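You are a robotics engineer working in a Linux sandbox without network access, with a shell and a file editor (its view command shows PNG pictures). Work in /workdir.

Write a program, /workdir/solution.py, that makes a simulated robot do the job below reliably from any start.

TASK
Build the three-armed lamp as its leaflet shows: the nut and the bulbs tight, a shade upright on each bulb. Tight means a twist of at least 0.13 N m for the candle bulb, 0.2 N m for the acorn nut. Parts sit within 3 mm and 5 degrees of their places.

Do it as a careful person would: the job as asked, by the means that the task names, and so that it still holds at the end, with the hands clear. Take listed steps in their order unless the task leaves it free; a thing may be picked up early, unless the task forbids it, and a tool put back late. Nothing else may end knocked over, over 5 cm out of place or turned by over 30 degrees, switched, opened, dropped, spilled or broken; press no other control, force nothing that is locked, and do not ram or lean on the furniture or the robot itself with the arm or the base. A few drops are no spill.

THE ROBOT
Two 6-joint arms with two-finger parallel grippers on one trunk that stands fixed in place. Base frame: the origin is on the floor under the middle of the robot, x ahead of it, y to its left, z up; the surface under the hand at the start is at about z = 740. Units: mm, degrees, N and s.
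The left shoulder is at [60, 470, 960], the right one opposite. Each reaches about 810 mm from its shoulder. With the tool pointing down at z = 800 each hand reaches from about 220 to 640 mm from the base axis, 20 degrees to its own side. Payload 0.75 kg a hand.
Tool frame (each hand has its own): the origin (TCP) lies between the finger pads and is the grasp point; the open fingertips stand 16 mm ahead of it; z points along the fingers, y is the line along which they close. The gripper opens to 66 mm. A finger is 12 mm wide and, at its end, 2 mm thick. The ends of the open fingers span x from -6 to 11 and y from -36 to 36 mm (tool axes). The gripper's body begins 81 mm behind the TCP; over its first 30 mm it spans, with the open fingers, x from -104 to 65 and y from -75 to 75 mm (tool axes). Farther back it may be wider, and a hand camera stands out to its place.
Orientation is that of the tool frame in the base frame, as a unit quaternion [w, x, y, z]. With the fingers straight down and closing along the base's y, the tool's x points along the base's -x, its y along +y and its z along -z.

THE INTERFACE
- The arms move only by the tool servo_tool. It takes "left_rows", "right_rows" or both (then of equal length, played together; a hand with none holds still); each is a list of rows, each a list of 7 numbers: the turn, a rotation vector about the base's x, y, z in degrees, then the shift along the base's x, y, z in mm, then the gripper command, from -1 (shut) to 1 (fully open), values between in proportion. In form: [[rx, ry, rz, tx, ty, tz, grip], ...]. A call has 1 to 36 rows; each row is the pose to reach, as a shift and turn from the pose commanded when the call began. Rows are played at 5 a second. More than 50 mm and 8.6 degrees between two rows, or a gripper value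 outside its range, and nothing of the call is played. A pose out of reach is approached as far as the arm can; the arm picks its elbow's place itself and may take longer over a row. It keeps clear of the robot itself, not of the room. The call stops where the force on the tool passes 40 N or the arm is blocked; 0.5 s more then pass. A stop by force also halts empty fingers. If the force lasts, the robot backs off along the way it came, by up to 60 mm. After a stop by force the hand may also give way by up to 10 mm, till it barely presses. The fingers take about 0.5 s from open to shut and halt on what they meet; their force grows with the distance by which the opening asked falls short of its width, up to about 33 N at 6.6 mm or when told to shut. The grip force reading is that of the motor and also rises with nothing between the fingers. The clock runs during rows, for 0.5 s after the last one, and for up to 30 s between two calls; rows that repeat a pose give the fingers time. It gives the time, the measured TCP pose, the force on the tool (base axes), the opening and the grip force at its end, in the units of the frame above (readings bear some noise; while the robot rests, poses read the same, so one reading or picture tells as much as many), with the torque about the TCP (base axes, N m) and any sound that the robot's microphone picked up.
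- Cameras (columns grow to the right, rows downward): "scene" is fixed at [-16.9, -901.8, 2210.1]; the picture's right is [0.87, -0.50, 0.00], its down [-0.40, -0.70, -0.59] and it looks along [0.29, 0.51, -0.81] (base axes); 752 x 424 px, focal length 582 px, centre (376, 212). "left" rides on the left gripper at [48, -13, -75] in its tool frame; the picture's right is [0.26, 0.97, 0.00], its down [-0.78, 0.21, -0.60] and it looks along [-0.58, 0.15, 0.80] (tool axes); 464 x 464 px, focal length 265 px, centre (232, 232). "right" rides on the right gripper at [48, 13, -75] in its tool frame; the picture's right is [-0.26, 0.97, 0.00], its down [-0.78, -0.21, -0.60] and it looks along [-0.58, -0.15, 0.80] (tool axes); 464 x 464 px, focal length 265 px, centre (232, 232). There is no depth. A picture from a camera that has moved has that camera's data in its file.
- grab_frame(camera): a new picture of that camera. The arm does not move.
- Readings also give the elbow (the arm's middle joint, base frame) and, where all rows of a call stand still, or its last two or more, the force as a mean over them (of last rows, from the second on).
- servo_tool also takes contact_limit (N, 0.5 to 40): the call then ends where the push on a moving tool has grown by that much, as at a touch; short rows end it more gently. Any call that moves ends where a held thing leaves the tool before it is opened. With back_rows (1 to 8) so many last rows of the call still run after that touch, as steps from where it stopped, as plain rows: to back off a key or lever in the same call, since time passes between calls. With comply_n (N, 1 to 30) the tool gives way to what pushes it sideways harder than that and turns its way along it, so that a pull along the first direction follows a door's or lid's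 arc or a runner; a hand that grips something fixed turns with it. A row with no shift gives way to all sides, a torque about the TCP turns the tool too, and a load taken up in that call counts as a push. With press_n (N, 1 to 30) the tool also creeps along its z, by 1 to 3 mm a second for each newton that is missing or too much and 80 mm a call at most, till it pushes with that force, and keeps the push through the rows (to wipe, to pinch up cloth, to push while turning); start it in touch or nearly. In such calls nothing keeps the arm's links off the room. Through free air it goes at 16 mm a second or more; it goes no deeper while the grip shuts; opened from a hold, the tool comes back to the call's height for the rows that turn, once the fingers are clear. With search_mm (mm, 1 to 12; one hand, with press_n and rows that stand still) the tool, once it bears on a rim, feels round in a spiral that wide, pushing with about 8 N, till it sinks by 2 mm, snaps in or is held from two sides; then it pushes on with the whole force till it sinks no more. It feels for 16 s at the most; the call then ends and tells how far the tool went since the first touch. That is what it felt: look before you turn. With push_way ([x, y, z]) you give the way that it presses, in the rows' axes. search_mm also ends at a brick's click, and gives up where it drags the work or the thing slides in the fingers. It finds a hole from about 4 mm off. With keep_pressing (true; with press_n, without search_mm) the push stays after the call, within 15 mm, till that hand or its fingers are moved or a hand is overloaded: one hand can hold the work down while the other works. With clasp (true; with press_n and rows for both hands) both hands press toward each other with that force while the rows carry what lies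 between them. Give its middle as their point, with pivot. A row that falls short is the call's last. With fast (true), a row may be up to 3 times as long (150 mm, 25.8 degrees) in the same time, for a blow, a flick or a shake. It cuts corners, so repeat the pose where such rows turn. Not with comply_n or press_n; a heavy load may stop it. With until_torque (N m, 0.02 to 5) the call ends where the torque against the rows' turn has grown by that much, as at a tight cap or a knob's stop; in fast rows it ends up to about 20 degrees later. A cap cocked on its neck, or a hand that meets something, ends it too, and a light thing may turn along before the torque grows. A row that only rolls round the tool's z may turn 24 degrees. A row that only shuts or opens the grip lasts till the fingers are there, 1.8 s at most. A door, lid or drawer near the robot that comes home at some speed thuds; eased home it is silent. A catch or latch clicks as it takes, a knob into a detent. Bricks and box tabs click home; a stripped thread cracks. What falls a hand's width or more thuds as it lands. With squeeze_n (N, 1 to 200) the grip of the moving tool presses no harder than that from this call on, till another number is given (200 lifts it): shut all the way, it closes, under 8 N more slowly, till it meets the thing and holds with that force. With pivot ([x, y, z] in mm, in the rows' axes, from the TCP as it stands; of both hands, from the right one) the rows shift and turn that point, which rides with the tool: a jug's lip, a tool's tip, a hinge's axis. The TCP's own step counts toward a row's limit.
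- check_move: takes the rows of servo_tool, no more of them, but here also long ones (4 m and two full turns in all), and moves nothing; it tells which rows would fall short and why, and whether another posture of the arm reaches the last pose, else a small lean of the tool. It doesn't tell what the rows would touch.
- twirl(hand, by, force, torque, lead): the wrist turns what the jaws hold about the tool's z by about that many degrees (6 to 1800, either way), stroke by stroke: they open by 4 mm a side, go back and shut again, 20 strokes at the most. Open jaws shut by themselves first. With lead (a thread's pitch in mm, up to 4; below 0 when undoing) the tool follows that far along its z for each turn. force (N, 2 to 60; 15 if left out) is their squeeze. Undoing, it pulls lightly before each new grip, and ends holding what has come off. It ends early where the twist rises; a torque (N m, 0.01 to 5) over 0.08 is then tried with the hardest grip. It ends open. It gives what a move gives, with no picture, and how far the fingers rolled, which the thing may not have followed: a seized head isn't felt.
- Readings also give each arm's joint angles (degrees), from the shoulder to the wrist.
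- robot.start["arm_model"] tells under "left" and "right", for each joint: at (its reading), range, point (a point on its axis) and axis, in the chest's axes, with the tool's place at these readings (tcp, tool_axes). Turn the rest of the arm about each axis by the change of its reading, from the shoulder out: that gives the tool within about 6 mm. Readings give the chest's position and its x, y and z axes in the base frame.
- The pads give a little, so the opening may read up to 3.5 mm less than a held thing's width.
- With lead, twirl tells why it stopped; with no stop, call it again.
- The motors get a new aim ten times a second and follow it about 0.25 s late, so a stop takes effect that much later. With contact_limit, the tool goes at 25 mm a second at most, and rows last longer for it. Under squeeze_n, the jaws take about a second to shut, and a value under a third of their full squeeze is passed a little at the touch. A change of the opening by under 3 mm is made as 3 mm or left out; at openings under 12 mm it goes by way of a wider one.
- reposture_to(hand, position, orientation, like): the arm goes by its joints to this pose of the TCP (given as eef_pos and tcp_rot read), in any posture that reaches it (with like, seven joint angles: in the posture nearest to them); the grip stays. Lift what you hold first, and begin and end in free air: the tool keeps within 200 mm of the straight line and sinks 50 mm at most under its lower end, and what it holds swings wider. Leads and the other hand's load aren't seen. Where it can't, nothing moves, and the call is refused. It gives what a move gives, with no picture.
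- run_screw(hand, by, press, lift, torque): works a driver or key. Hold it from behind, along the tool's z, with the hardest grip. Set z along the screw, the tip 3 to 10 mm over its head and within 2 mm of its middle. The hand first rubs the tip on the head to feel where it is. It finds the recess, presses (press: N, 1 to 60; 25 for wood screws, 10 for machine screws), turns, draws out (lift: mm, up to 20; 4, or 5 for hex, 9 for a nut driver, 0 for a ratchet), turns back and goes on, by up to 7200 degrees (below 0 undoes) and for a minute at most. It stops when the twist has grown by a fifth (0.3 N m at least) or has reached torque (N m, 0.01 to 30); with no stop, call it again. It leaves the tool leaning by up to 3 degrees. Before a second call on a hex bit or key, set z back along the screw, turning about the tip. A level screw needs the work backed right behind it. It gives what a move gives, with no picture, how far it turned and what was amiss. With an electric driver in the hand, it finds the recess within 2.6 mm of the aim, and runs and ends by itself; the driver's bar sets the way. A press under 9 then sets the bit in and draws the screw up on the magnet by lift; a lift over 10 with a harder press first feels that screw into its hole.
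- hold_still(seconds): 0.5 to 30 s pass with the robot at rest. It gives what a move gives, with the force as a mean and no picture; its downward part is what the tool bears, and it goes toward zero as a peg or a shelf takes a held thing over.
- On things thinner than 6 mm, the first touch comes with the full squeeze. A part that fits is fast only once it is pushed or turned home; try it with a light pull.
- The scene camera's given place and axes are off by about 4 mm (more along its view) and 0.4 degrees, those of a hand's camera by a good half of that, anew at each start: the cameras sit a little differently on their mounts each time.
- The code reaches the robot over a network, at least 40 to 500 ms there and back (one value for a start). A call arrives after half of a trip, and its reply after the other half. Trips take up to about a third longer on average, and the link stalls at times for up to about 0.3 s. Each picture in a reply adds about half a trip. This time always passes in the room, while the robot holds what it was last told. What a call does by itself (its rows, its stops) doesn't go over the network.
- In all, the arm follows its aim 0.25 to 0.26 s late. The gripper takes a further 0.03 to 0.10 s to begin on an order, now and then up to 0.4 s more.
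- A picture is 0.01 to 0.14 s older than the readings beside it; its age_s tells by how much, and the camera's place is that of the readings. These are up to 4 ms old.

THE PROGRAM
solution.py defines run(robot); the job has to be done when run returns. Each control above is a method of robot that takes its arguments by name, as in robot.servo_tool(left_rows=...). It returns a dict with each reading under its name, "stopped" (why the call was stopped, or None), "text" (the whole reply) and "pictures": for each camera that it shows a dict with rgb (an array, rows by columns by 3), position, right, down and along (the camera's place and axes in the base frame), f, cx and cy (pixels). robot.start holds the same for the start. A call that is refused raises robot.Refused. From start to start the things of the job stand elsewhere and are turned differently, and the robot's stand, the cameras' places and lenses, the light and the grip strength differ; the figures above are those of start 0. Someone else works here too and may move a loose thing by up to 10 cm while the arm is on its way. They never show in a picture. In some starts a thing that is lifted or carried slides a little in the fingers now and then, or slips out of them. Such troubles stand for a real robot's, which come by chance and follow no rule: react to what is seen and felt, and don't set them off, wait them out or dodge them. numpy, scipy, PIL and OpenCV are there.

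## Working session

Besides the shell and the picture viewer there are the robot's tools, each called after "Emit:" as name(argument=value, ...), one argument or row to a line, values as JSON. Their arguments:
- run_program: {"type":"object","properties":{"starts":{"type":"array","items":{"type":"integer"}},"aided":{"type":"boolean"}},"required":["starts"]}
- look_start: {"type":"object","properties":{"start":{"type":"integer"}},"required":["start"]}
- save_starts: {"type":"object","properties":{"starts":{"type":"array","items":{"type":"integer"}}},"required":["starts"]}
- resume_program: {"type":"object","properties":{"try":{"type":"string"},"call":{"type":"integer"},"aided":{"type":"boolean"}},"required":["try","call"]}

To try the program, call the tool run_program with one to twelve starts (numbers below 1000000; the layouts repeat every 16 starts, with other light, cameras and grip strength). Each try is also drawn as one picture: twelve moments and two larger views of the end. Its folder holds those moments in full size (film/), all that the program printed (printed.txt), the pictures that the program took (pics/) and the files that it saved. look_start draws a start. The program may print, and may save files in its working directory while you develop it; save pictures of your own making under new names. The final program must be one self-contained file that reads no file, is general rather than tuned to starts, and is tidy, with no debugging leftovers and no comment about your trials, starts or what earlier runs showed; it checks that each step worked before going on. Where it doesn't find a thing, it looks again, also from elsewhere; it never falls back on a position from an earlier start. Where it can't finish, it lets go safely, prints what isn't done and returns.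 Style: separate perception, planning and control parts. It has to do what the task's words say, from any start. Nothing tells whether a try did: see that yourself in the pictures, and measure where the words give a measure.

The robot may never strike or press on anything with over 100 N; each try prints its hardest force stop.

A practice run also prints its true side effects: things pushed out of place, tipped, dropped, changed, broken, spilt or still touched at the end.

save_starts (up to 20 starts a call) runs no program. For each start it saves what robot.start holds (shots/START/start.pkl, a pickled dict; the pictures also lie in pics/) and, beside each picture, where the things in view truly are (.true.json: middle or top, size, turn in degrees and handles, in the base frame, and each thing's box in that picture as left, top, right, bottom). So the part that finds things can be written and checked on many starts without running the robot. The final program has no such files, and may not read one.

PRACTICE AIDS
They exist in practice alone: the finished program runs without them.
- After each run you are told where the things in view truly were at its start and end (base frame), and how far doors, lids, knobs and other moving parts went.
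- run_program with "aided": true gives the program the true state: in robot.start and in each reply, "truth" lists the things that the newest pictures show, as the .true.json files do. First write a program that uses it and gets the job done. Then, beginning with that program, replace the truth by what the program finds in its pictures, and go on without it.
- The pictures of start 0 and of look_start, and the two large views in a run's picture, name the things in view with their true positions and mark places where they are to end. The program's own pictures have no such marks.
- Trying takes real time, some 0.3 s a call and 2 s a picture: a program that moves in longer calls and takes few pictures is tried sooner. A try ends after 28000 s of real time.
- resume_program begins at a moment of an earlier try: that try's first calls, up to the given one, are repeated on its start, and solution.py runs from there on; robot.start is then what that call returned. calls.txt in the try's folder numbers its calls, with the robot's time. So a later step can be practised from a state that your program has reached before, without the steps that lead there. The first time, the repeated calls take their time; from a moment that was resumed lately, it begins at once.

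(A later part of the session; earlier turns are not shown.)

```bash
cd /workdir; cat src/r_handling.py src/s_mounting.py src/t_job.py src/k_leaflet.py
```

```text
# ======================================================================================
# Skills: taking, passing on and putting down
# ======================================================================================

SQUEEZE = {COLUMN: 200, ARM: 200, COVER: 25, NUT: 25, SLEEVE: 14, BULB: 14, SHADE: 10}
PIVOTS = [nudged(pose(), np.array(step, float)) for step in
          ([0, 14, 0, 0, 0, 0], [0, -14, 0, 0, 0, 0], [10, 0, 0, 0, 0, 0], [-10, 0, 0, 0, 0, 0], [0, 30, 0, 0, 0, 0],
           [0, -30, 0, 0, 0, 0], [0, 0, 0, 0, 0, 7], [0, 0, 0, 7, 0, 0], [0, 0, 0, -7, 0, 0])]


def withdraw(arm, opening):
    arm.open_to(opening)
    arm.load = None
    arm.glide(arm.kinematics.backed(arm.tool, STAND_OFF))


def shut_on(arm, tool, width, force, give=5.5):
    """From the stand-off, bring the fingers round something that wide, or up to `give` less, and shut them."""
    arm.open_to(opening_for(width))
    entry = arm.kinematics.backed(tool, 24)
    arm.glide(entry)
    arm.settle(entry, tolerance=(2.0, 2.0, 3.0), tries=3)
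    arm.glide(tool @ pose(-Z * 2), 0.25)
    miss = arm.settle(tool, tolerance=(1.5, 1.4, 1.2))
    note("   around", miss, difference(arm.tool, tool))
    if miss < 3:
        arm.shut(force)
    note("   shut", difference(arm.tool, tool), "width", width, arm.opening)
    if not max(width - give, 2.5) < arm.opening < width + 3.5:
        withdraw(arm, opening_for(width))
        raise Mishap(f"the {arm.hand} hand did not get its grip")


def take(arm, thing, T, grasp):
    """Shut the hand on a thing that is at T by the arm's own readings."""
    shut_on(arm, T @ grasp.T, grasp.width, SQUEEZE[thing.shape], grasp.give)
    in_hand = inverse(arm.tool) @ T
    arm.load, arm.source = Thing(thing.shape, shifted(in_hand, -Y * (in_hand @ grasp.T)[1, 3])), thing


def grip(cell, arm, thing, grasp):
    """Take hold of a thing where it stands, after a close look at it."""
    arm.open_to(OPEN)
    cell.go(arm, *arm.kinematics.solve(np.array([stand_off(thing.T @ grasp.T), thing.T @ grasp.T])))
    cell.spots = [thing.middle]
    picture = cell.snap(arm)
    if not cell.refit(thing, [picture], (2, 2, 3, 2, 2, 0.7)):
        raise Mishap(f"the {thing.shape.name} is not where it was")
    cell.tried.append(thing.T @ grasp.T)
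    take(arm, thing, arm.tool @ inverse(picture.tool) @ thing.T, grasp)
    cell.things.remove(thing)


def pick_up(cell, arm, part, grasp):
    grip(cell, arm, part, grasp)
    arm.glide(shifted(arm.tool, Z * lift_for(part, cell.things)), 0.3)


def let_go(cell, arm):
    """Open the hand and draw it back; returns what it held, among the things again."""
    thing = arm.source
    thing.move_to(arm.carried.T)
    cell.things.append(thing)
    cell.spots = [thing.middle]
    withdraw(arm, opening_for(arm.opening))
    return thing


def measure_load(cell, arm):
    """Fit the pose of an arm's load in its hand to a picture from each hand; returns the pictures."""
    pictures = [cell.snap(arm), cell.snap(cell.other(arm))]
    carriers, shape = [pictures[0].tool] * 2, arm.load.shape
    screens = cell.things + hand_body(arm.tool, arm.opening)
    fit = fit_pose(arm.load, pictures, screens, (6, 4), carriers=carriers)
    if fit.share < 0.6:
        starts = [fit.T] + [pivot @ arm.load.T for pivot in PIVOTS]
        fit = best_fit(shape, starts, pictures, screens, (8, 5), carriers)
    note("   load", shape.name, difference(fit.T, arm.load.T), fit.shares, fit.counts, pictures=pictures, things=[Thing(shape, carriers[0] @ fit.T)])
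    if fit.share < 0.3:
        raise Mishap(f"the {shape.name} does not sit in the hand as it should")
    arm.load.T = fit.T
    return pictures


def hand_over(cell, giver, wanted):
    """Pass the giver's load to the other hand, in one of the wanted grasps; returns that grasp."""
    taker, shape = cell.other(giver), giver.load.shape
    joints, grasp = next(hand_overs(giver, taker, cell.things, cell.table, wanted), (None, None))
    if grasp is None:
        raise Mishap(f"no way was found to pass the {shape.name} to the {taker.hand} hand")
    note("hand over", shape.name, "to", taker.hand, pos(giver.kinematics.tool(joints)), grasp.width, grasp.mounts)
    cell.go(giver, joints)
    points = apply(giver.carried.T, shape.points[:6])
    cell.view(taker, points, [pos(giver.camera.place(giver.joints))], distance=170, lowest=-30)
    measure_load(cell, giver)
    cell.go(taker, taker.kinematics.solve(giver.carried.T @ grasp.T @ pose(-Z * STAND_OFF)))
    own, seen = measure_load(cell, giver)
    take(taker, giver.source, taker.tool @ inverse(seen.tool) @ own.tool @ giver.load.T, grasp)
    withdraw(giver, opening_for(giver.opening))
    cell.park(giver)
    return grasp


def fetch(cell, arm, part, grasp, goals, merits, rise):
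    """Pick a part up, and pass it on till a hand holds it as one of the goals needs; returns that arm and goal."""
    pick_up(cell, arm, part, grasp)
    for _ in range(4):
        goal = plan_place(arm, goals, cell.things, rise, merits) if grasp.mounts else None
        if goal is not None:
            return arm, goal
        placings = [(placing_scores(hand.kinematics, part.shape, goals, cell.things, rise) + merits[:, None]).max(0)
                    for hand in (cell.other(arm), arm)]
        grasp, arm = hand_over(cell, arm, taking_scores(part.shape, *placings)), cell.other(arm)
    raise Mishap(f"no way was found to put the {part.shape.name} in its place")


def put_down(cell, arm, goal):
    """Set the load gently on the table, and see where it has come to rest."""
    cell.go(arm, *arm.kinematics.solve(shifted(goal, np.outer([LIFT, 0], Z)) @ inverse(arm.load.T)))
    arm.glide(shifted(goal, Z * 7) @ inverse(arm.load.T), 0.3)
    arm.settle(shifted(goal, Z * 3) @ inverse(arm.load.T), tolerance=(2.0, 4.0, 1.5))
    arm.press(2, 3)
    thing = let_go(cell, arm)
    arm.open_to(OPEN)
    if not cell.refit(thing, [cell.snap(arm)], (3, 3, 6, 5, 5, 1), (9, 6, 4, 2, 2)):
        raise cell.lose(thing)


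def haul(cell, column, site):
    """Slide the heavy column towards its site, and see where it has got to."""
    plan = plan_haul(cell.arms, column, cell.besides(column), site)
    if plan is None:
        raise Mishap("no grasp was found to slide the column")
    arm, grasp, poses = plan
    note("haul", arm.hand, grasp.width, pos(poses[0]), pos(poses[-1]), "site", pos(site), difference(site, column.T))
    cell.park(cell.other(arm))
    grip(cell, arm, column, grasp)
    arm.haul(poses @ inverse(poses[0]) @ arm.tool, unit(pos(poses[-1]) - pos(poses[0])) * 11 + Z * 6)
    let_go(cell, arm)
    column.move_to(pose([*pos(column.T)[:2], site[2, 3]], about(Z, azimuth(column.T[:3, 0]))))
    arm.open_to(OPEN)
    pictures = [cell.snap(arm)]
    for viewer in (cell.other(arm), arm):
        if cell.view(viewer, column.middle, [pos(picture.T) for picture in pictures], subject=column, distance=190):
            pictures.append(cell.snap(viewer))
    seen = verify(column, pictures, cell.besides(column))
    note("hauled", difference(seen.T, column.T), "to site", difference(site, seen.T), seen.quality, pictures=pictures, things=[seen])
    if seen.quality < 0.45:
        raise Mishap("the column is not where it was slid to")
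    column.move_to(seen.T)


# ======================================================================================
# Skills: seating a part, and screwing it tight
# ======================================================================================

ANCHOR_SLACK = (0.7, 0.7, 2, 2, 2, 1)
FULL_TWIST = 0.28  # N m: well over what the nut and the bulbs need


def line_up(cell, arm, step, anchor, seat):
    """Hold the load just over its seat, judged from pictures of both; returns the seat by the arm's readings."""
    viewer, hover = cell.other(arm), Z * (step.depth + 5)
    seated = anchor.T @ seat @ inverse(arm.load.T)
    ahead = arm.kinematics.solve(np.array([shifted(seated, hover + Z * 17), shifted(seated, hover / 2), seated, stand_off(seated)]))
    cell.go(arm, *ahead)
    cell.spots = [pos(anchor.T @ seat)]
    points = pos(anchor.T @ seat) + np.outer(step.depth + np.array([-12, 1, 10, 22, 35]), Z)
    eyes, watching = [pos(arm.camera.place(arm.joints))], False
    for _ in range(6):
        if not watching:
            if not cell.view(viewer, points, eyes, ahead, anchor):
                cell.park(viewer)
            eyes.append(pos(viewer.camera.place(viewer.joints)))
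        pictures = measure_load(cell, arm)
        watching = cell.refit(anchor, pictures, ANCHOR_SLACK)
        if not watching and len(eyes) > 2:
            raise Mishap(f"the {anchor.shape.name} is not where it was")
        if watching:
            target = arm.tool @ inverse(pictures[0].tool) @ anchor.T @ seat
            error = misfit(step.shape, arm.carried.T, shifted(target, hover))
            note("   lined", error)
            if (np.abs(error) < (1.8, 1.3, 4)).all():
                return target
            goal = shifted(target, hover) @ inverse(arm.load.T)
            arm.glide(shifted(goal, Z * 2), 0.25)
            arm.settle(goal, pos(arm.load.T), (1.0, 0.8, 2.0))
    raise Mishap(f"the {step.shape.name} could not be lined up")


def lower(cell, arm, step, anchor, seat, target):
    """Take the lined-up load down and press it home; returns whether the pictures show it seated."""
    def tool_at(height):
        return shifted(target, Z * height) @ inverse(arm.load.T)

    if step.force:
        arm.settle(tool_at(step.depth + 4), pos(arm.load.T), (1.0, 0.6, 2.0), 3)
        arm.slide(tool_at(max(step.depth - 3, 0)), 0.12)
        arm.press(step.force, int(step.depth / 2.5) + 5)
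        note("   pressed", misfit(step.shape, arm.carried.T, target))
        if misfit(step.shape, arm.carried.T, target)[2] > 3:
            arm.press(step.force, int(step.depth / 2.5) + 5, search_mm=3)
            note("   searched", misfit(step.shape, arm.carried.T, target))
    else:
        arm.slide(tool_at(step.depth / 2), 0.2)
        arm.slide(tool_at(4), 0.12)
        arm.settle(tool_at(1), tolerance=(2.0, 1.5, 2.0), tries=4)
    pictures = measure_load(cell, arm)
    error = misfit(step.shape, pictures[0].tool @ arm.load.T, anchor.T @ seat)
    note("   lowered", error)
    return bool((np.abs(error) < ((6, 3, 3) if step.force else (9, 7, 7))).all())


def inspect(cell, part, seat, pictures):
    """Whether the pictures show a part at its seat."""
    found = cell.refit(part, pictures, (3, 3))
    note("   inspect", misfit(part.shape, part.T, seat))
    return found and bool((np.abs(misfit(part.shape, part.T, seat)) < (5, 3.5, 3)).all())


def mount(cell, arm, step, anchor, seat):
    """Put an arm's load at its seat in the anchor, and let it go there."""
    for _ in range(3):
        target = line_up(cell, arm, step, anchor, seat)
        if lower(cell, arm, step, anchor, seat, target):
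            break
        arm.glide(shifted(arm.tool, Z * (step.depth + 15 - misfit(step.shape, arm.carried.T, target)[2])), 0.25)
    else:
        raise Mishap(f"the {step.shape.name} does not go into its place")
    part = let_go(cell, arm)
    arm.open_to(OPEN)
    pictures = [cell.snap(hand) for hand in cell.arms]
    cell.refit(anchor, pictures, ANCHOR_SLACK, (4, 2, 2))
    part.move_to(pose(pos(anchor.T @ seat), turn_onto(axis_z(part.T), axis_z(anchor.T)) @ rot(part.T)))
    if not inspect(cell, part, anchor.T @ seat, pictures):
        raise Mishap(f"the {step.shape.name} did not stay in its place")
    anchor.riders.append(part)


def wind_back(arm):
    """Roll the open hand back for a new stroke; returns the twist that the wrist's friction alone shows."""
    arm.pin()
    arm.roll(WOUND_BACK - 6 - arm.rolled)
    arm.roll(6, 3)
    return arm.twist


def stroke(arm, thread, idle):
    """Roll on till the wrist's end or till the thread is tight; returns the highest twist that it bore."""
    peak, end = 0.0, -WOUND_BACK
    while arm.rolled < end - 10:
        if not arm.roll(min(end - arm.rolled, 160), 8, until_torque=0.08) and arm.twist - idle < 0.12:
            continue
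        twists = []
        while len(twists) < 25 and arm.rolled < end + 8:
            if arm.roll(2, 1):
                raise Mishap(f"the {arm.hand} hand was stopped as it turned")
            twists.append(arm.twist - idle)
            peak = max(peak, twists[-1])
            slipping = len(twists) > 8 and max(twists[-8:]) < max(twists[:-8]) + 0.01
            if peak > FULL_TWIST or slipping and peak > 0.1 or len(twists) > 5 and peak < 0.08:
                break
        note("   twists", np.array(twists), "idle", idle, "rolled", arm.rolled)
        if peak > 0.1:
            break
    return peak


def tighten(cell, part, thread, seat):
    """Screw a part down to its seat from above, stroke by stroke, till it bears the full twist."""
    plan = plan_thread_grip(cell.arms, pos(part.T) + Z * thread.height, cell.things)
    if plan is None:
        raise Mishap(f"the {part.shape.name} cannot be reached from above")
    arm, tool, wait = plan
    viewer = cell.other(arm)
    ahead = arm.kinematics.solve(tool @ pose(R=about(Z, np.arange(0, 330, 40))))
    arm.open_to(OPEN)
    cell.go(arm, wait, *ahead)
    cell.spots = [part.middle]
    if not cell.view(viewer, part.middle + np.outer([-8, 0, 8], Z), [pos(arm.camera.place(arm.joints))], ahead, part, 170):
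        cell.park(viewer)
    pictures = [cell.snap(arm), cell.snap(viewer)]
    if not cell.refit(part, pictures, (2, 3)):
        raise Mishap(f"the {part.shape.name} is not on its thread")
    left = max(part.T[2, 3] - seat[2, 3], 0)
    foot = arm.tool @ inverse(pictures[0].tool) @ pose([*pos(part.T)[:2], seat[2, 3]], rot(tool))
    note("tighten", part.shape.name, arm.hand, "left", left, misfit(part.shape, part.T, seat))
    shut_on(arm, shifted(foot, Z * (thread.height + left)), thread.width, 200)
    firm = 0
    for _ in range(int(thread.length / thread.pitch * 1.2) + 6):
        arm.open_to(opening_for(thread.width))
        idle = wind_back(arm)
        arm.settle(shifted(foot, Z * (thread.height + left)), tolerance=(1.5, 1.3, 1.5), tries=4)
        arm.shut(200)
        if arm.opening < thread.width - 7:
            raise Mishap(f"the {part.shape.name} is not on its thread")
        twist = stroke(arm, thread, idle)
        left = max(left - thread.pitch * (arm.rolled - WOUND_BACK) / 360, 0)
        firm += twist > 1.2 * thread.twist
        note("   stroke", twist, "idle", idle, "left", left, "w", arm.opening)
        if twist > FULL_TWIST or firm == 2:
            break
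    withdraw(arm, OPEN)
    part.move_to(pose(pos(seat), turn_onto(axis_z(part.T), axis_z(seat)) @ rot(part.T)))
    if not inspect(cell, part, seat, [cell.snap(arm), cell.snap(viewer)]) or not firm:
        raise Mishap(f"the {part.shape.name} did not come tight on its seat")


# ======================================================================================
# The job
# ======================================================================================

class Job:
    """Works through the leaflet; what comes next always follows from what is on the lamp."""

    def __init__(self, robot):
        self.cell = Cell(robot)
        self.site = None  # where the column is to stand
        self.tight = []  # the parts that have been screwed tight
        self.shifted = []  # the parts that have been carried to another place on the table, once for each time
        self.relayed = []  # the shades that have been moved on from one bulb to another
        self.placings = {}  # for each arm, how well it can mount the next part with each kind of grasp
        self.upset = True  # the hands and the things have to be seen to before going on

    @property
    def column(self):
        for thing in self.cell.things:
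            if thing.shape is COLUMN:
                return thing
        raise Mishap("the column was not found")

    @property
    def loose(self):
        lamp = self.column.family
        return [thing for thing in self.cell.things if thing.shape not in STANDING and thing not in lamp]

    def places_for(self, part, shoulders=SHOULDERS, count=14):
        site = self.column.T if self.site is None else self.site
        return spare_places(part, self.cell.besides(part), self.cell.table, self.column.T, site, shoulders, count)

    def shift_one(self, parts, placings=None):
        """Carry one of these parts to a free place, a handy one if placing scores are given; returns whether it did."""
        cell, plans = self.cell, []
        for part in (part for part in parts if self.shifted.count(part) < 3):
            if placings:
                places = self.places_for(part, [arm.kinematics.shoulder[:2] for arm in placings], 30)
                places = handy_places(part.shape, places, cell.besides(part), placings)
            else:
                places = self.places_for(part)
            plans.append((*plan_shift(cell.arms, part, cell.besides(part), places, cell.tried), part))
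        score, arm, grasp, place, part = max(plans, key=lambda plan: plan[0], default=[None] * 5)
        if arm is None:
            return False
        note("fetch", part.shape.name, part.middle, arm.hand, "scores", np.array([p[0] for p in plans]), "width", grasp.width, "lean", angle_between(axis_z(part.T @ grasp.T), -Z), "shift to", pos(place))
        self.shifted.append(part)
        pick_up(cell, arm, part, grasp)
        put_down(cell, arm, place)
        return True

    def stand_column(self):
        """One move towards having the column and the parts in reach, with room round it; returns whether one was needed."""
        cell, column, loose = self.cell, self.column, self.loose
        fixed = cell.besides(column, *loose)
        if self.site is None:
            self.site = choose_site(column, fixed, loose, cell.table)
        if self.site is None:
            raise Mishap("no place was found to build the lamp")
        there = norm(pos(column.T) - pos(self.site)) < 25 and thread_reach(column.T) < FARTHEST_THREAD
        site = column.T if there else self.site
        if self.shift_one([part for part in loose if in_the_way(part, column.T, site) or out_of_reach(cell.arms, part, fixed, site)]):
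            return True
        if not there:
            haul(cell, column, site)
        return not there

    def fit_one(self, step, parts):
        """Put the handiest of these parts at a free seat, or clear what lies on it; returns whether there was a way."""
        cell, seats, rise = self.cell, step.free_seats(self.column), step.depth + 22
        goals = np.array([anchor.T @ seat for anchor, seat in seats])
        goals = np.vstack([goals, goals @ SLEEVE_FLIP]) if step.shape is SLEEVE else goals
        placings = {arm: placing_scores(arm.kinematics, step.shape, goals, cell.besides(*parts), rise) for arm in cell.arms}
        merits = hardest_first(step.shape, parts, placings)
        self.placings = {arm: (scores + merits[:, None]).max(0) for arm, scores in placings.items()}
        plans = [(*plan_pick(cell.arms, part, cell.besides(part), self.placings, cell.tried), part) for part in parts]
        score, arm, grasp, part = max(plans, key=lambda plan: plan[0])
        if arm is None or self.shift_one([other for other in self.loose if other is not part and burial(part, [other]) > 0.7]):
            return arm is not None
        note("fetch", part.shape.name, part.middle, arm.hand, "scores", np.array([p[0] for p in plans]), "width", grasp.width, "lean", angle_between(axis_z(part.T @ grasp.T), -Z), "tilt", angle_between(axis_z(grasp.T), -Z), np.array([p.max() for p in self.placings.values()]))
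        self.relayed += [part] * (part not in self.loose)
        self.dismount(part)
        arm, goal = fetch(cell, arm, part, grasp, goals, merits, rise)
        if axis_z(goal)[2] < 0:
            goal, arm.load.T = goal @ SLEEVE_FLIP, arm.load.T @ SLEEVE_FLIP
        anchor, _ = min(seats, key=lambda pair: norm(pos(pair[0].T @ pair[1]) - pos(goal)))
        mount(cell, arm, step, anchor, inverse(anchor.T) @ goal)
        return True

    def dismount(self, part):
        """Count a part as loose again."""
        for anchor in self.column.family:
            anchor.riders = [rider for rider in anchor.riders if rider is not part]

    def add_part(self, step):
        """Mount one part of a step, or else make that easier.

        A shade that only the other hand can take to its seat goes there by way of a nearer seat.
        """
        parts = [part for part in self.loose if part.shape is step.shape]
        if not parts:
            raise Mishap(f"no {step.shape.name} was found")
        if self.fit_one(step, parts):
            return
        able = {arm: scores for arm, scores in self.placings.items() if np.isfinite(scores).any()}
        relays = [part for part in self.column.family if part.shape is step.shape is SHADE and part not in self.relayed]
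        near = [other for other in self.loose if other not in parts
                and min(other.distance(apply(part.T, part.shape.points), 70).min() for part in parts) < 70]
        if not (len(able) == 1 and relays and self.fit_one(step, relays)
                or self.shift_one(parts, able) or self.shift_one(near) or self.shift_one(parts)):
            raise Mishap(f"no grasp was found for the {step.shape.name}")

    def next_move(self):
        """Do the next thing that the lamp lacks; returns whether it lacked any."""
        column = self.column
        if not column.riders and self.stand_column():
            return True
        for step in STEPS:
            for anchor, part in [(anchor, part) for anchor in column.family for part in anchor.riders]:
                if part.shape is step.shape and step.thread and part not in self.tight:
                    anchor.riders.remove(part)
                    tighten(self.cell, part, step.thread, anchor.T @ step.seats[0] @ pose(-Z * step.thread.length))
                    anchor.riders.append(part)
                    self.tight.append(part)
                    return True
            if step.free_seats(column):
                self.add_part(step)
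                return True
        return False

    def review(self):
        """Look the finished lamp over: each shade must still sit upright on its bulb."""
        cell = self.cell
        for bulb, shade in [(bulb, shade) for bulb in self.column.family if bulb.shape is BULB for shade in bulb.riders]:
            cell.spots = [shade.middle]
            pictures = look_at(cell, shade.middle, 2)
            cell.refit(self.column, pictures, ANCHOR_SLACK)
            if pictures and not inspect(cell, shade, bulb.T @ STEPS[-1].seats[0], pictures):
                self.dismount(shade)
                raise Mishap("a shade no longer sits on its bulb")

    def count_in(self):
        """Count the loose parts as mounted that were found sitting at a free seat."""
        for step in STEPS:
            for (anchor, seat), part in itertools.product(step.free_seats(self.column), self.loose):
                turned, sideways, higher = misfit(step.shape, part.T, anchor.T @ seat)
                lowest = -3 - (step.thread.length if step.thread else 0)
                if part.shape is step.shape and turned < 5 and sideways < 3.5 and lowest < higher < 3:
                    anchor.riders.append(part)

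    def free_hands(self):
        """After a mishap: back both hands off, and put down what they still hold."""
        cell = self.cell
        for arm in cell.arms:
            if arm.load and arm.load.shape is COLUMN:
                let_go(cell, arm)
            elif arm.load:
                arm.shut(SQUEEZE[arm.load.shape])
                if arm.opening < 2.5:
                    cell.spots = [np.append(pos(arm.tool)[:2], TABLE_Z + 20)]
                    arm.load = None
            if not arm.load:
                arm.open_to(opening_for(arm.opening))
            if cell.space(arm).clearance(arm.joints[None])[0] < 8:
                arm.slide(shifted(arm.tool, Z * LIFT) if arm.load else arm.kinematics.backed(arm.tool, 40))
        for arm in cell.arms:
            if arm.load:
                self.unload(arm)

    def unload(self, arm):
        """Put an arm's load on the table: as it lay before, or else as low as the hand can hold it."""
        cell, held = self.cell, arm.carried
        leans = [turn_onto(axis_z(arm.tool), way) for way in -heading(np.arange(0, 360, 45), 40)] + [np.eye(3)]
        ways = [arm.source] + [Thing(held.shape, pose(pos(held.T), lean @ rot(held.T))) for lean in leans]
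        for lying in sorted(ways, key=lambda way: resting_height(way) - 12 * (way is arm.source)):
            place = plan_place(arm, self.places_for(lying), cell.things, LIFT)
            if place is not None:
                spots = cell.spots
                put_down(cell, arm, place)
                cell.spots += spots
                return
        raise Mishap(f"no place was found to put the {held.shape.name} down")

    def undone(self):
        """What the lamp still lacks, in words."""
        lamp = [part for thing in self.cell.things if thing.shape is COLUMN for part in thing.family]
        wants = []
        for step in STEPS:
            total = sum(group.get(step.shape, 0) for group in STOCK)
            done = sum(part.shape is step.shape and (not step.thread or part in self.tight) for part in lamp)
            if done < total:
                wants.append(f"{total - done} x {step.shape.name}")
        return wants

    def work(self, troubles):
        """Go on until the lamp is whole, or until the mishaps show that it will not be."""
        in_a_row = 0
        for _ in range(80):
            try:
                if self.upset:
                    self.free_hands()
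                    look_again(self.cell)
                    self.count_in()
                    self.upset = False
                mark(self)
                if not self.next_move():
                    self.review()
                    break
                in_a_row = 0
            except troubles as mishap:
                print(f"Trying again: {mishap}")
                note("MISHAP", mishap, trace=True)
                self.upset, in_a_row = True, in_a_row + 1
                if in_a_row == 6:
                    break

    def stand_clear(self, troubles):
        """End with both hands empty and away from the lamp."""
        moves = [self.free_hands] * self.upset + [functools.partial(self.cell.park, arm) for arm in self.cell.arms]
        for move in moves:
            try:
                move()
            except troubles as mishap:
                print(f"While standing clear: {mishap}")


def run(robot):
    job, troubles = Job(robot), (Mishap, robot.Refused)
    job.work(troubles)
    job.stand_clear(troubles)
    wants = job.undone()
    print("Not done: " + ", ".join(wants) if wants else "The lamp is built.")


# ======================================================================================
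# Planning: the leaflet's steps
# ======================================================================================

class Thread:
    """A part that is screwed down by `length`, gripped from above at `height`, until it bears `twist` (N m)."""

    def __init__(self, length, pitch, height, width, twist):
        self.length, self.pitch, self.height, self.width, self.twist = length, pitch, height, width, twist


class Step:
    """Parts of one shape go to seats posed in their anchors: `depth` down from first touch, pressed with `force`."""

    def __init__(self, shape, anchor, seats, depth, force, thread=None):
        self.shape, self.anchor, self.seats = shape, anchor, np.reshape(seats, (-1, 4, 4))
        self.depth, self.force, self.thread = depth, force, thread

    def free_seats(self, column):
        """Pairs of anchor and seat that still want a part."""
        return [(anchor, seat) for anchor in column.family if anchor.shape is self.anchor for seat in self.seats
                if not any(rider.shape is self.shape and norm(pos(rider.T) - pos(anchor.T @ seat)) < 20 for rider in anchor.riders)]


STEPS = [Step(ARM, COLUMN, SOCKETS, 20.4, 10),
         Step(COVER, COLUMN, pose(Z * 108.4), 23.6, 8),
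         Step(NUT, COLUMN, pose(Z * 133), 0.0, 4, Thread(8.0, 1.25, 17.5, 24.5, 0.2)),
         Step(SLEEVE, ARM, HOLDER, 48.0, 6),
         Step(BULB, ARM, HOLDER @ pose(Z * 42), 6.0, 4, Thread(7.5, 2.6, 49.0, 35.3, 0.13)),
         Step(SHADE, BULB, pose(Z * 13.5), 75.5, 0)]


def misfit(shape, T, seat):
    """How far a part is from its seat: turned, sideways and higher."""
    step = difference(T, seat)
    turned = angle_between(axis_z(T), axis_z(seat)) if shape.round else norm(step[:3])
    return np.array([turned, norm(step[3:5]), step[5]])
```

```bash
cd /workdir; cat src/i_grasps.py src/j_site.py
```

```text
# ======================================================================================
# Planning: grasps, hand-overs and viewpoints
# ======================================================================================

OPEN = 66.0
STAND_OFF = 55.0
LIFT = 45.0
FINGER_MIDDLE = 2.5
SIDE_OVERLAP = 60.0
PASSING = 7.0  # what a hand-over takes off a plan's score
SPINS = pose(R=about(Z, np.arange(0, 360, 15)))
ALOFT = pose(Z * 2000)

Grasp = collections.namedtuple("Grasp", "T width mounts give")


def pinches(place, tilts, depth):
    """Tool poses that close along a place's y, coming from its z side tilted towards its x side."""
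    ways = -heading(0, 90 - np.asarray(tilts, float))
    turns = np.concatenate([frame(ways, Y), frame(ways, -Y)])
    return place @ pose(R=turns) @ pose([-FINGER_MIDDLE, 0, -depth])


def opening_for(widths):
    return np.minimum(widths + 15, OPEN)


class Grasps:
    """The kinds of grasp on a part: tool poses in its frame, with widths, merits and whether they serve for mounting.

    For a round part each kind stands for all its spins about the part's axis. The jaws may shut by `give` more than a width.
    A part that has to stay upright is `sided`: it cannot be carried through a whole roll of the wrist, so each kind
    comes twice, once for either side of the roll's range.
    """

    def __init__(self, shape, *families, spins=SPINS, give=5.5, sided=False):
        self.spins, self.give = spins if shape.round else SPINS[:1], give
        self.poses = np.concatenate([family[0].reshape(-1, 4, 4) for family in families])
        columns = [np.concatenate([np.resize(family[k], family[0].size // 16) for family in families]) for k in (1, 2, 3)]
        part = [Thing(shape, ALOFT)]
        fits = hand_clearance(ALOFT @ self.poses, columns[0] + 3, part, 3) > 0
        for back in (0, 15, 30, 45):
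            fits &= hand_clearance(ALOFT @ self.poses @ pose(-Z * back), opening_for(columns[0]), part, 3) > 1.5
        kinds = np.repeat(np.nonzero(fits)[0], 1 + sided)
        self.poses, self.widths, self.merits, self.mounts = (column[kinds] for column in (self.poses, *columns))
        self.sides = np.resize([1, -1], len(kinds)) * sided

    def scores(self, space, parts, rise, kinds=slice(None)):
        """Scores for each of the part's poses, each spin and each kind."""
        tools = parts[..., None, None, :, :] @ self.spins[:, None] @ self.poses[kinds]
        scores = reach_scores(space, tools, self.widths[kinds], rise)
        return np.where(space.kinematics.solve(tools)[..., 5] * self.sides[kinds] < -SIDE_OVERLAP, -np.inf, scores)

    def one(self, spin, kind):
        return Grasp(self.spins[spin] @ self.poses[kind], self.widths[kind], self.mounts[kind], self.give)


@functools.cache
def grasps_of(shape):
    def across(height, width, depths):
        return [(pinches(pose(Z * height), range(0, 181, 15), depth), width, (depths[0] - depth) / 4, True) for depth in depths]

    if shape is COLUMN:
        return Grasps(shape, (SOCKETS[:, None] @ pinches(pose([2, 0, -11]), range(-30, 76, 15), 8), 18.1, 0.0, False),
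                      (SPINS[:, None] @ pinches(pose(Z * 108), range(0, 76, 15), 8), 7.8, -4.0, False))
    if shape is ARM:
        block_, bow = pose([4.5, 0, 7.5]), pose([66, 0, -26.6], about(Y, 90))
        return Grasps(shape, (pinches(block_, range(-30, 31, 15), 10.5), 13.1, 2.0, True),
                      *((HOLDER @ SPINS[:, None] @ pinches(pose(Z * 29), range(0, 136, 15), depth), 20.7, merit, False)
                        for depth, merit in ((5, 0.0), (9, -1.0))),
                      (bow @ SPINS[:, None] @ pinches(pose(), range(60, 121, 15), 11), 8.5, -4.0, False))
    if shape is SHADE:
        walls = {tilt: pose([25.4 - abs(tilt) / 50, tilt / 9, 73.6], about(Y, abs(tilt) / 10 - 17.5) @ about(Z, -90))
                 for tilt in range(-45, 46, 15)}
        return Grasps(shape, *((pinches(wall, [tilt], 4 + abs(tilt) / 11), 6.5, -(tilt / 30) ** 2, True) for tilt, wall in walls.items()),
                      spins=SPINS[[3, 4, 5, 11, 12, 13, 19, 20, 21]], sided=True)
    return Grasps(shape, *{
        COVER: across(5.5, 51.6, (12.5,)) + across(7, 51.6, (12.5,)),
        NUT: across(12, 24.5, (6, 9)),
        SLEEVE: across(23.9, 28, (7, 10)),
        BULB: across(43, 35.3, (2, 6, 9))}[shape])


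GIRTHS = {NUT: (13, 24.5, 6), SLEEVE: (23.9, 28, 11), BULB: (43, 35.3, 5)}  # height, width, and more width at 30 degrees askew


def far_grasps(thing, shoulder):
    """Fingertip grasps, only good for shifting, on a round part at the end of an arm's reach: askew or lengthwise."""
    (height, width, more), length = GIRTHS[thing.shape], 2 * thing.shape.middle[2]
    random, count = np.random.default_rng(4), 8000
    ways = heading(azimuth(thing.middle - shoulder) + random.uniform(-45, 45, count), random.uniform(-72, -33, count))
    turns = rot(thing.T).T @ frame(ways, np.cross(Z, ways)) @ about(Z, random.uniform(-35, 35, count))
    skews = np.abs(90 - angle_between(turns[..., 1], Z))
    along = (skews > 80) & (length < 55)
    heights = np.where(along, length / 2, height + random.uniform(-3, 3, count))
    poses = pose(np.outer(heights, Z), turns) @ pose([-FINGER_MIDDLE, 0, -11.5])
    widths, kept = np.where(along, length + 1, width + more * skews / 30), along | (skews < 32)
    merits = -2 - np.where(along, 90 - skews, skews) / 10
    return Grasps(thing.shape, (poses[kept], widths[kept], merits[kept], False), spins=SPINS[:1], give=14)


def comfort(kinematics, tools):
    """A score for tool poses: far from the joints' ends, the wrist not turned over, and not leaning much."""
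    joints, lean = kinematics.solve(tools), angle_between(axis_z(tools), -Z)
    return np.minimum(kinematics.room(joints), 12) / 3 - (lean / 45) ** 2 - 3 * ramp(np.abs(joints[..., 3]), 70, 150)


def stand_off(tools):
    """Where the hand waits before it goes in to these poses, and after it has let go."""
    return shifted(tools @ pose(-Z * STAND_OFF), Z * 15)


def reach_scores(space, tools, widths, rise):
    """Scores of tool poses that are entered or left with open fingers, and with shut ones from `rise` above."""
    flat, widths = tools.reshape(-1, 4, 4), np.broadcast_to(widths, tools.shape[:-2]).ravel()
    scores = np.full(len(flat), -np.inf)
    rows = np.nonzero((space.kinematics.room(space.kinematics.solve(flat)) > 1) & (axis_z(flat)[:, 2] < 0.3))[0]
    gaps = space.line_clearance(flat[rows], -axis_z(flat[rows]) * STAND_OFF, 4, opening=opening_for(widths[rows]))
    rows, gaps = rows[gaps > 0.5], gaps[gaps > 0.5]
    gaps = np.minimum(gaps, space.clearance(space.kinematics.solve(stand_off(flat[rows])), 14, OPEN) - 6)
    gaps = np.minimum(gaps, space.line_clearance(flat[rows], Z * rise, 3, opening=widths[rows]))
    scores[rows] = np.where(gaps > 0.5, 3 * np.log(np.maximum(gaps, 0.5) / 8) + comfort(space.kinematics, flat[rows]), -np.inf)
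    return scores.reshape(tools.shape[:-2])


def placing_scores(kinematics, shape, goals, things, rise):
    """For each goal and kind of grasp on a part, the score of the best way to mount the part there."""
    grasps = grasps_of(shape)
    scores = np.full((len(goals), len(grasps.poses)), -np.inf)
    scores[:, grasps.mounts] = grasps.scores(Space(kinematics, things, OPEN), goals, rise, grasps.mounts).max(1)
    return scores


def hardest_first(shape, parts, placings):
    """Merits for the goals: the most for the one that is hardest for the arm which is likely to mount the later parts."""
    middle = np.mean([part.middle for part in parts], 0)
    arms = sorted(placings, key=lambda arm: norm(arm.kinematics.shoulder - middle))
    ease = np.maximum(placings[arms[shape is ARM]].max(1), -3)
    return 1.5 * (ease.min() - ease)


def burial(thing, things):
    """From 0 to 1, how surely a part would take one of the things with it as it is lifted."""
    lifted = shifted(thing.T, np.outer([10, 20, 30, LIFT], Z))
    return ramp(load_probe(thing.shape).clearance(lifted, things, 2).min(), 0, -3)


def lift_for(thing, things):
    """How far a part has to rise to come clear of what it lies in or sits on."""
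    heights = np.array([LIFT, 65, 90])
    return heights[load_probe(thing.shape).clearance(shifted(thing.T, np.outer(heights, Z)), things, 6).argmax()]


def picking_scores(kinematics, thing, grasps, things, tried):
    """Scores for each spin and kind of grasp on a part where it lies; tool poses tried before count less."""
    scores = grasps.scores(Space(kinematics, things, OPEN), thing.T, lift_for(thing, things)) + grasps.merits
    for tool in tried:
        steps = difference(thing.T @ grasps.spins[:, None] @ grasps.poses, tool)
        scores -= 3 * ramp(norm(steps[..., :3]) + norm(steps[..., 3:]), 50, 10)
    return scores - 8 * burial(thing, things)


def passing_scores(shape, holding, width, wanted):
    """Scores for each spin and kind of the wanted grasps on a part, while another hand holds it and then lets go."""
    grasps, giver = grasps_of(shape), ALOFT @ holding
    spins, kinds = np.nonzero(np.isfinite(np.tile(wanted, (len(grasps.spins), 1))))
    tools, gaps = ALOFT @ grasps.spins[spins] @ grasps.poses[kinds], np.full(len(kinds), 12.0)
    for back, opens in itertools.product((0, 25, STAND_OFF), ("taker", "giver")):
        rows, moved = gaps > 2, pose(-Z * back)
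        if opens == "taker":
            gap = hand_clearance(tools[rows] @ moved, opening_for(grasps.widths[kinds[rows]]), hand_body(giver, width), 12)
        else:
            gap = hand_clearance(tools[rows], grasps.widths[kinds[rows]], hand_body(giver @ moved, opening_for(width)), 12)
        gaps[rows] = np.minimum(gaps[rows], gap)
    scores = np.full((len(grasps.spins), len(wanted)), -np.inf)
    scores[spins, kinds] = np.where(gaps > 2, wanted[kinds] + 3 * np.log(np.maximum(gaps, 2) / 12), -np.inf)
    return scores


def taking_scores(shape, own, givers):
    """How welcome each kind of grasp is to a hand that takes a part over: to mount it, or else to pass it back.

    `own` and `givers` are the two hands' placing scores.
    """
    grasps = grasps_of(shape)
    if np.isfinite(own).any() or np.isinf(givers).all() or shape.round:
        return own + grasps.merits
    relays = np.where(grasps.mounts, -np.inf, grasps.merits) - PASSING
    return np.max([passing_scores(shape, grasps.poses[k], grasps.widths[k], relays + givers[k] + grasps.merits[k])[0]
                   for k in np.nonzero(np.isfinite(givers))[0]], 0)


def plan_pick(arms, thing, things, placings, tried):
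    """Score, arm and grasp for picking a part up so that this arm can mount it, or else can pass it on."""
    grasps, best = grasps_of(thing.shape), (-np.inf, None, None)
    scores = {arm: picking_scores(arm.kinematics, thing, grasps, things, tried) for arm in arms}
    for arm in arms:
        totals = scores[arm] + placings[arm]
        if totals.max() > best[0]:
            best = totals.max(), arm, grasps.one(*np.unravel_index(totals.argmax(), totals.shape))
    for arm, other in (arms, arms[::-1]) if thing.shape is not SHADE else ():
        wanted = taking_scores(thing.shape, placings[other], placings[arm]) - PASSING
        for kind in np.argsort(-scores[arm].max(0))[:12 if thing.shape.round else 60]:
            if scores[arm][:, kind].max() + wanted.max() <= best[0]:
                break
            grasp = grasps.one(scores[arm][:, kind].argmax(), kind)
            total = scores[arm][:, kind].max() + passing_scores(thing.shape, grasp.T, grasp.width, wanted).max()
            if total > best[0]:
                best = total, arm, grasp
    return best


def plan_shift(arms, thing, things, places, tried):
    """Score, arm, grasp and place for carrying a part to one of these places, of which the first are best."""
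    best, options = (-np.inf, None, None, None), [(arm, grasps_of(thing.shape)) for arm in arms]
    if thing.shape in GIRTHS:
        options += [(arm, far_grasps(thing, arm.kinematics.shoulder)) for arm in arms
                    if 560 < norm(thing.middle - arm.kinematics.shoulder) < 800]
    for arm, grasps in options if len(places) else ():
        scores = picking_scores(arm.kinematics, thing, grasps, things, tried)
        for spin, kind in zip(*np.unravel_index(np.argsort(-scores, axis=None)[:25], scores.shape)):
            if scores[spin, kind] + 4 <= best[0]:
                break
            grasp = grasps.one(spin, kind)
            totals = reach_scores(Space(arm.kinematics, things, OPEN), places @ grasp.T, grasp.width, LIFT)
            totals += scores[spin, kind] - np.linspace(0, 3, len(places))
            if totals.max() > best[0]:
                best = totals.max(), arm, grasp, places[totals.argmax()]
    return best


def handy_places(shape, places, things, placings):
    """Those places from which an arm could take a part straight to its seat, by the arms' placing scores; best first."""
    grasps, scores = grasps_of(shape), np.full(len(places), -np.inf)
    for arm, placing in placings.items():
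        kinds = np.argsort(-placing)[:min(16, np.isfinite(placing).sum())]
        totals = grasps.scores(Space(arm.kinematics, things, OPEN), places, LIFT, kinds) + placing[kinds]
        scores = np.maximum(scores, totals.max((1, 2), initial=-np.inf))
    return places[np.argsort(-scores)[:np.isfinite(scores).sum()]]


def plan_place(arm, goals, things, rise, merits=0.0):
    """The best of the goals, spun as need be, at which the arm can put its load the way it holds it; or None."""
    goals = goals[:, None] @ (SPINS if arm.load.shape.round else SPINS[:1])
    tools = goals @ inverse(arm.load.T)
    scores = reach_scores(Space(arm.kinematics, things, OPEN), tools, arm.opening, rise) + np.reshape(merits, (-1, 1))
    joints = np.nan_to_num(arm.kinematics.solve(tools))
    scores -= travel(joints, arm.joints) / 600
    if arm.load.shape in MOST_LEAN:
        scores -= 20 * ramp(np.abs(joints[..., 5] - arm.joints[5]), 150, 260)
    return goals.reshape(-1, 4, 4)[scores.argmax()] if np.isfinite(scores).any() else None


WOUND_BACK = -160.0


def plan_thread_grip(arms, point, things):
    """The arm that can best turn something about the plumb line through a point: with its tool pose and stand-off."""
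    best = -np.inf, None
    for arm in arms:
        kinematics = arm.kinematics
        tool = pose(point, frame(-Z, Y))
        tool = tool @ pose(R=about(Z, WOUND_BACK - np.nan_to_num(kinematics.solve(tool)[5]) * kinematics.signs[5]))
        joints = kinematics.solve(np.array([tool, kinematics.backed(tool, STAND_OFF + 10)]))
        room = kinematics.room(joints)
        if room[0] > best[0] and room[0] > 0 and Space(kinematics, things, OPEN).clearance(joints)[1] > 6:
            best = room[0], (arm, tool, joints[1])
    return best[1]


def viewpoints(camera, space, start, points, screens, others, distance, lowest):
    """Joint angles from which the camera sees some points well past the screens, best first.

    `others` are places that they have been seen from; a view from another side is worth more.
    """
    random, target, count = np.random.default_rng(2), points.mean(0), 2500
    sights = -heading(random.uniform(0, 360, count), random.uniform(lowest, 75, count))
    eyes = target - sights * distance * random.uniform(0.9, 1.8, (count, 1))
    aims = frame(sights, random.normal(size=(count, 3)) * 0.7 - Z) @ turn(random.uniform([-20, -12, 0], [0, 12, 0], (count, 3)))
    joints = camera.kinematics.solve(pose(eyes, aims) @ inverse(camera.mount))
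    costs = travel(joints, start) / 400 + 4 * norm(eyes - target) / distance + ramp(camera.kinematics.room(joints), 10, 3)
    for other in others:
        costs += 4 * np.abs(dot(sights, unit(target - other))) ** 3
    rows = np.nonzero(camera.kinematics.room(joints) > 3)[0]
    rows = rows[np.argsort(costs[rows])]
    rows = rows[space.clearance(joints[rows]) > space.MARGIN - 1][:70]
    costs = costs[rows] + [9 * hidden(points, eye, screens).mean() for eye in eyes[rows]]
    return joints[rows[np.argsort(costs)]]


def hand_overs(giver, taker, things, table, wanted):
    """Ways to pass the giver's load on, best first: the giver's joints and the taker's grasp.

    `wanted` scores the kinds of grasp for the taker.
    """
    load, grasps = giver.load, grasps_of(giver.load.shape)
    merits = passing_scores(load.shape, inverse(load.T), giver.opening, wanted)
    spins, kinds = np.unravel_index(np.argsort(-merits, axis=None)[:min(24, np.isfinite(merits).sum())], merits.shape)

    random = np.random.default_rng(3)
    middles = random.uniform([280, -200, 850], [540, 200, 1080], (9000, 3))
    poses = pose(middles, Rotation.random(len(middles), random_state=random).as_matrix()) @ pose(-load.shape.middle)
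    joints = giver.kinematics.solve(poses @ inverse(load.T))
    scores = np.minimum(giver.kinematics.room(joints), 20) / 5 - middles[:, 2] / 80 - travel(joints, giver.joints) / 500
    scores -= 3 * ramp(table.distance(middles), -70, 0) + 3 * ramp(np.abs(joints[:, 3]), 70, 150)
    usable = giver.kinematics.room(joints) > 6
    usable[usable] = Space(giver.kinematics, things, giver.opening, load).clearance(joints[usable], 30) > 28
    poses, joints, scores = poses[usable], joints[usable], scores[usable]

    tools = poses[:, None] @ grasps.spins[spins] @ grasps.poses[kinds]
    near, far = (taker.kinematics.solve(tools @ pose(-Z * back)) for back in (0, STAND_OFF))
    room = np.minimum(taker.kinematics.room(near), taker.kinematics.room(far))
    totals = scores[:, None] + merits[spins, kinds] + np.minimum(room, 20) / 5 - 3 * ramp(np.abs(near[..., 3]), 70, 150)
    totals[~((room > 6) & (np.abs(near - far).max(-1) < 40))] = -np.inf
    for i, j in zip(*np.unravel_index(np.argsort(-totals, axis=None)[:min(300, np.isfinite(totals).sum())], totals.shape)):
        ends, grasp = np.array([near[i, j], far[i, j]]), grasps.one(spins[j], kinds[j])
        retreat = giver.kinematics.solve(giver.kinematics.tool(joints[i]) @ pose(-Z * STAND_OFF))
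        body = arm_body(giver.kinematics, joints[i], giver.opening)
        if (Space(taker.kinematics, things, OPEN).clearance(ends).min() > 20
                and Space(taker.kinematics, body, opening_for(grasp.width)).clearance(ends).min() > 2
                and Space(giver.kinematics, things, OPEN).clearance(retreat[None])[0] > 15
                and np.abs(retreat - joints[i]).max() < 40):
            yield joints[i], grasp


# ======================================================================================
# Planning: where the lamp is built, and how the heavy column slides there
# ======================================================================================

HOLDERS = SOCKETS @ HOLDER
SHOULDERS = np.array([Kinematics(hand).shoulder[:2] for hand in HANDS])
BASE_RADIUS = 69.5
FARTHEST_THREAD = 578.0


def thread_reach(sites):
    """How far the farthest thread lies from its nearer shoulder: threads are turned from straight above."""
    threads = apply(sites, np.vstack([pos(HOLDERS), Z]))[..., None, :2]
    return norm(threads - SHOULDERS).min(-1).max(-1)


def segment_distance(points, a, b):
    """For each segment on the table's plane, its distance from the nearest of the points."""
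    points, a, b = points[:, :2], a[..., None, :2], b[..., None, :2]
    along = np.clip(dot(points - a, b - a) / np.maximum(dot(b - a, b - a), 1e-9), 0, 1)
    return norm(points - a - along[..., None] * (b - a)).min(-1)


def way_gap(thing, start, sites):
    """The gap between a thing and the column's base as that slides from the start to each site."""
    return segment_distance(apply(thing.T, thing.shape.points[:80]), pos(start), pos(sites)) - BASE_RADIUS


def arms_gap(thing, sites):
    """The gap, seen from above, between a thing and the lamp's arms at each site."""
    holders = apply(sites, pos(HOLDERS))
    return segment_distance(apply(thing.T, thing.shape.points[:40]), pos(sites)[..., None, :], holders).min(-1) - 23


def choose_site(column, fixed, loose, table):
    """The column's best pose to build on: in reach of both hands, with few parts in the way."""
    spots = np.stack(np.meshgrid(np.arange(290, 470, 10), np.arange(-200, 201, 10), column.T[2, 3]), -1).reshape(-1, 3)
    turns = np.arange(-60, 61, 7.5)
    sites = pose(spots[:, None], about(Z, turns) @ rot(column.T)).reshape(-1, 4, 4)
    turned, ways = np.abs(np.tile(turns, len(spots))), norm(pos(sites) - pos(column.T))
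    sites, turned, ways = np.concatenate([sites, column.T[None]]), np.append(turned, 0), np.append(ways, 0)
    moves = ways > 0
    reach, edge = thread_reach(sites) + 6 * moves, -table.distance(pos(sites)) - BASE_RADIUS
    usable = (reach < FARTHEST_THREAD) & (turned <= 0.3 * ways) & (edge > -12 + 12 * moves) & (sites[:, 0, 3] > 310)
    sites, turned, ways, moves, reach, edge = (a[usable] for a in (sites, turned, ways, moves, reach, edge))
    costs = 3.0 * moves + ways / 150 + turned / 40 + (np.maximum(reach - 530, 0) / 28) ** 2 + ramp(edge, 20, 0)
    farther = ramp(norm(pos(sites)[:, None, :2] - SHOULDERS).max(1), 560, 670)
    costs += farther * (2 + 1.5 * sum(thing.shape is ARM and axis_z(thing.T)[2] < 0.8 for thing in loose))
    for shade in (thing for thing in loose if thing.shape is SHADE):
        shoulder = SHOULDERS[norm(SHOULDERS - shade.middle[:2]).argmin()]
        costs += ramp(norm(apply(sites, pos(HOLDERS))[..., :2] - shoulder), 690, 710).sum(1)
    costs += 0.6 * ramp(table.distance(apply(sites, pos(HOLDERS))).max(1), -40, 20)
    for thing in fixed:
        needed = np.minimum(12, way_gap(thing, column.T, column.T) - 1)
        gaps = way_gap(thing, column.T, sites)
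        costs += np.where(gaps < needed, np.inf, 1.5 * ramp(gaps, 30, 12) * moves)
        costs += 6 * ramp(arms_gap(thing, sites), 40, 0) * (thing.shape not in STANDING)
    for thing in loose:
        blocks = np.maximum(ramp(way_gap(thing, column.T, sites), 24, 18) * moves, ramp(arms_gap(thing, sites), 40, 5))
        costs += blocks * (2.0 if thing.shape in (ARM, SHADE) else 1.3)
    return sites[costs.argmin()] if np.isfinite(costs).any() else None


def plan_haul(arms, column, things, site):
    """The arm and grasp with which the column gets farthest towards the site, and its poses on the way."""
    step = difference(site, column.T)
    poses = nudged(column.T, np.linspace(0, 1, int(norm(step[3:]) / 6) + 3)[:, None] * step)
    grasps, best = grasps_of(COLUMN), (-np.inf, None)
    for arm in arms:
        space = Space(arm.kinematics, things, OPEN)
        scores = reach_scores(space, column.T @ grasps.poses, grasps.widths, 0) + grasps.merits
        outward = unit(pos(column.T)[:2] - arm.kinematics.shoulder[:2])
        scores += 5 * abs(dot(outward, unit(step[3:5])))
        for k in np.nonzero(np.isfinite(scores))[0]:
            tools = poses @ grasps.poses[k]
            joints, retreats = (arm.kinematics.solve(tools @ pose(-Z * back)) for back in (0, STAND_OFF))
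            fine = (np.minimum(arm.kinematics.room(joints), arm.kinematics.room(retreats)) > 2) & (np.abs(joints - retreats).max(1) < 40)
            fine[1:] &= np.abs(np.diff(joints, axis=0)).max(1) < 8
            fine &= space.clearance(joints, 14, opening_for(grasps.widths[k])) > 10
            count = int(np.cumprod(fine).sum())
            score = scores[k] + 14 * count / len(poses)
            if count >= min(len(poses), 6) and score > best[0]:
                best = score, (arm, grasps.one(0, k), poses[:count])
    return best[1]


def in_the_way(thing, start, site):
    """Whether a loose part would be hit by the sliding column, or be left under the lamp's arms."""
    slides = norm(pos(site) - pos(start)) > 0
    return slides and way_gap(thing, start, site) < 16 or arms_gap(thing, site) < 18


def out_of_reach(arms, part, fixed, site):
    """Whether a far part would be hard to pick up, once the lamp has grown at its site."""
    if norm(part.middle[:2] - SHOULDERS).min() < 600:
        return False
    lamp = [Thing(COLUMN, site)] + [Thing(ARM, T) for T in site @ SOCKETS]
    if part.shape in (BULB, SHADE):
        lamp += [Thing(BULB, T) for T in site @ HOLDERS @ pose(Z * 35)]
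    return all(picking_scores(arm.kinematics, part, grasps_of(part.shape), fixed + lamp, []).max() < -3 for arm in arms)


def resting_height(thing):
    return thing.middle[2] - apply(thing.T, thing.shape.points)[:, 2].min()


def spare_places(thing, things, table, start, site, shoulders, count):
    """Poses for a part, lying as it does now, on free table handy to one of the shoulders; best first.

    They keep clear of the column's way from its start to its site.
    """
    spots = np.stack(np.meshgrid(np.arange(240, 680, 20), np.arange(-700, 701, 20), TABLE_Z + 12), -1).reshape(-1, 3)
    size = norm(apply(thing.T, thing.shape.points)[:, :2] - thing.middle[:2]).max()
    way = spread(pos(start), pos(site), 10)
    gaps = [-table.distance(spots) - 25, segment_distance(way, spots, spots) - BASE_RADIUS - 12, norm((spots - pos(site))[:, :2]) - 160]
    gaps += [segment_distance(apply(other.T, other.shape.points), spots, spots) for other in things]
    gaps = np.minimum.reduce(gaps) - size
    reach = norm(spots[:, None, :2] - shoulders).min(1)
    costs = norm(spots - thing.middle) / 250 - np.minimum(gaps, 55) / 10 + 6 * ramp(reach, 480, 720) + 3 * ramp(reach, 380, 260)
    spots, chosen = spots[gaps > 10][np.argsort(costs[gaps > 10])], []
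    while len(spots) and len(chosen) < count:
        chosen.append(spots[0] + Z * (resting_height(thing) - 12))
        spots = spots[norm(spots - spots[0]) > 70]
    middles = pose(np.reshape(chosen, (-1, 1, 3)), about(Z, [0, 45, -45, 90, -90, 135, -135, 180]) @ rot(thing.T))
    return (middles @ pose(-thing.shape.middle)).reshape(-1, 4, 4)
```

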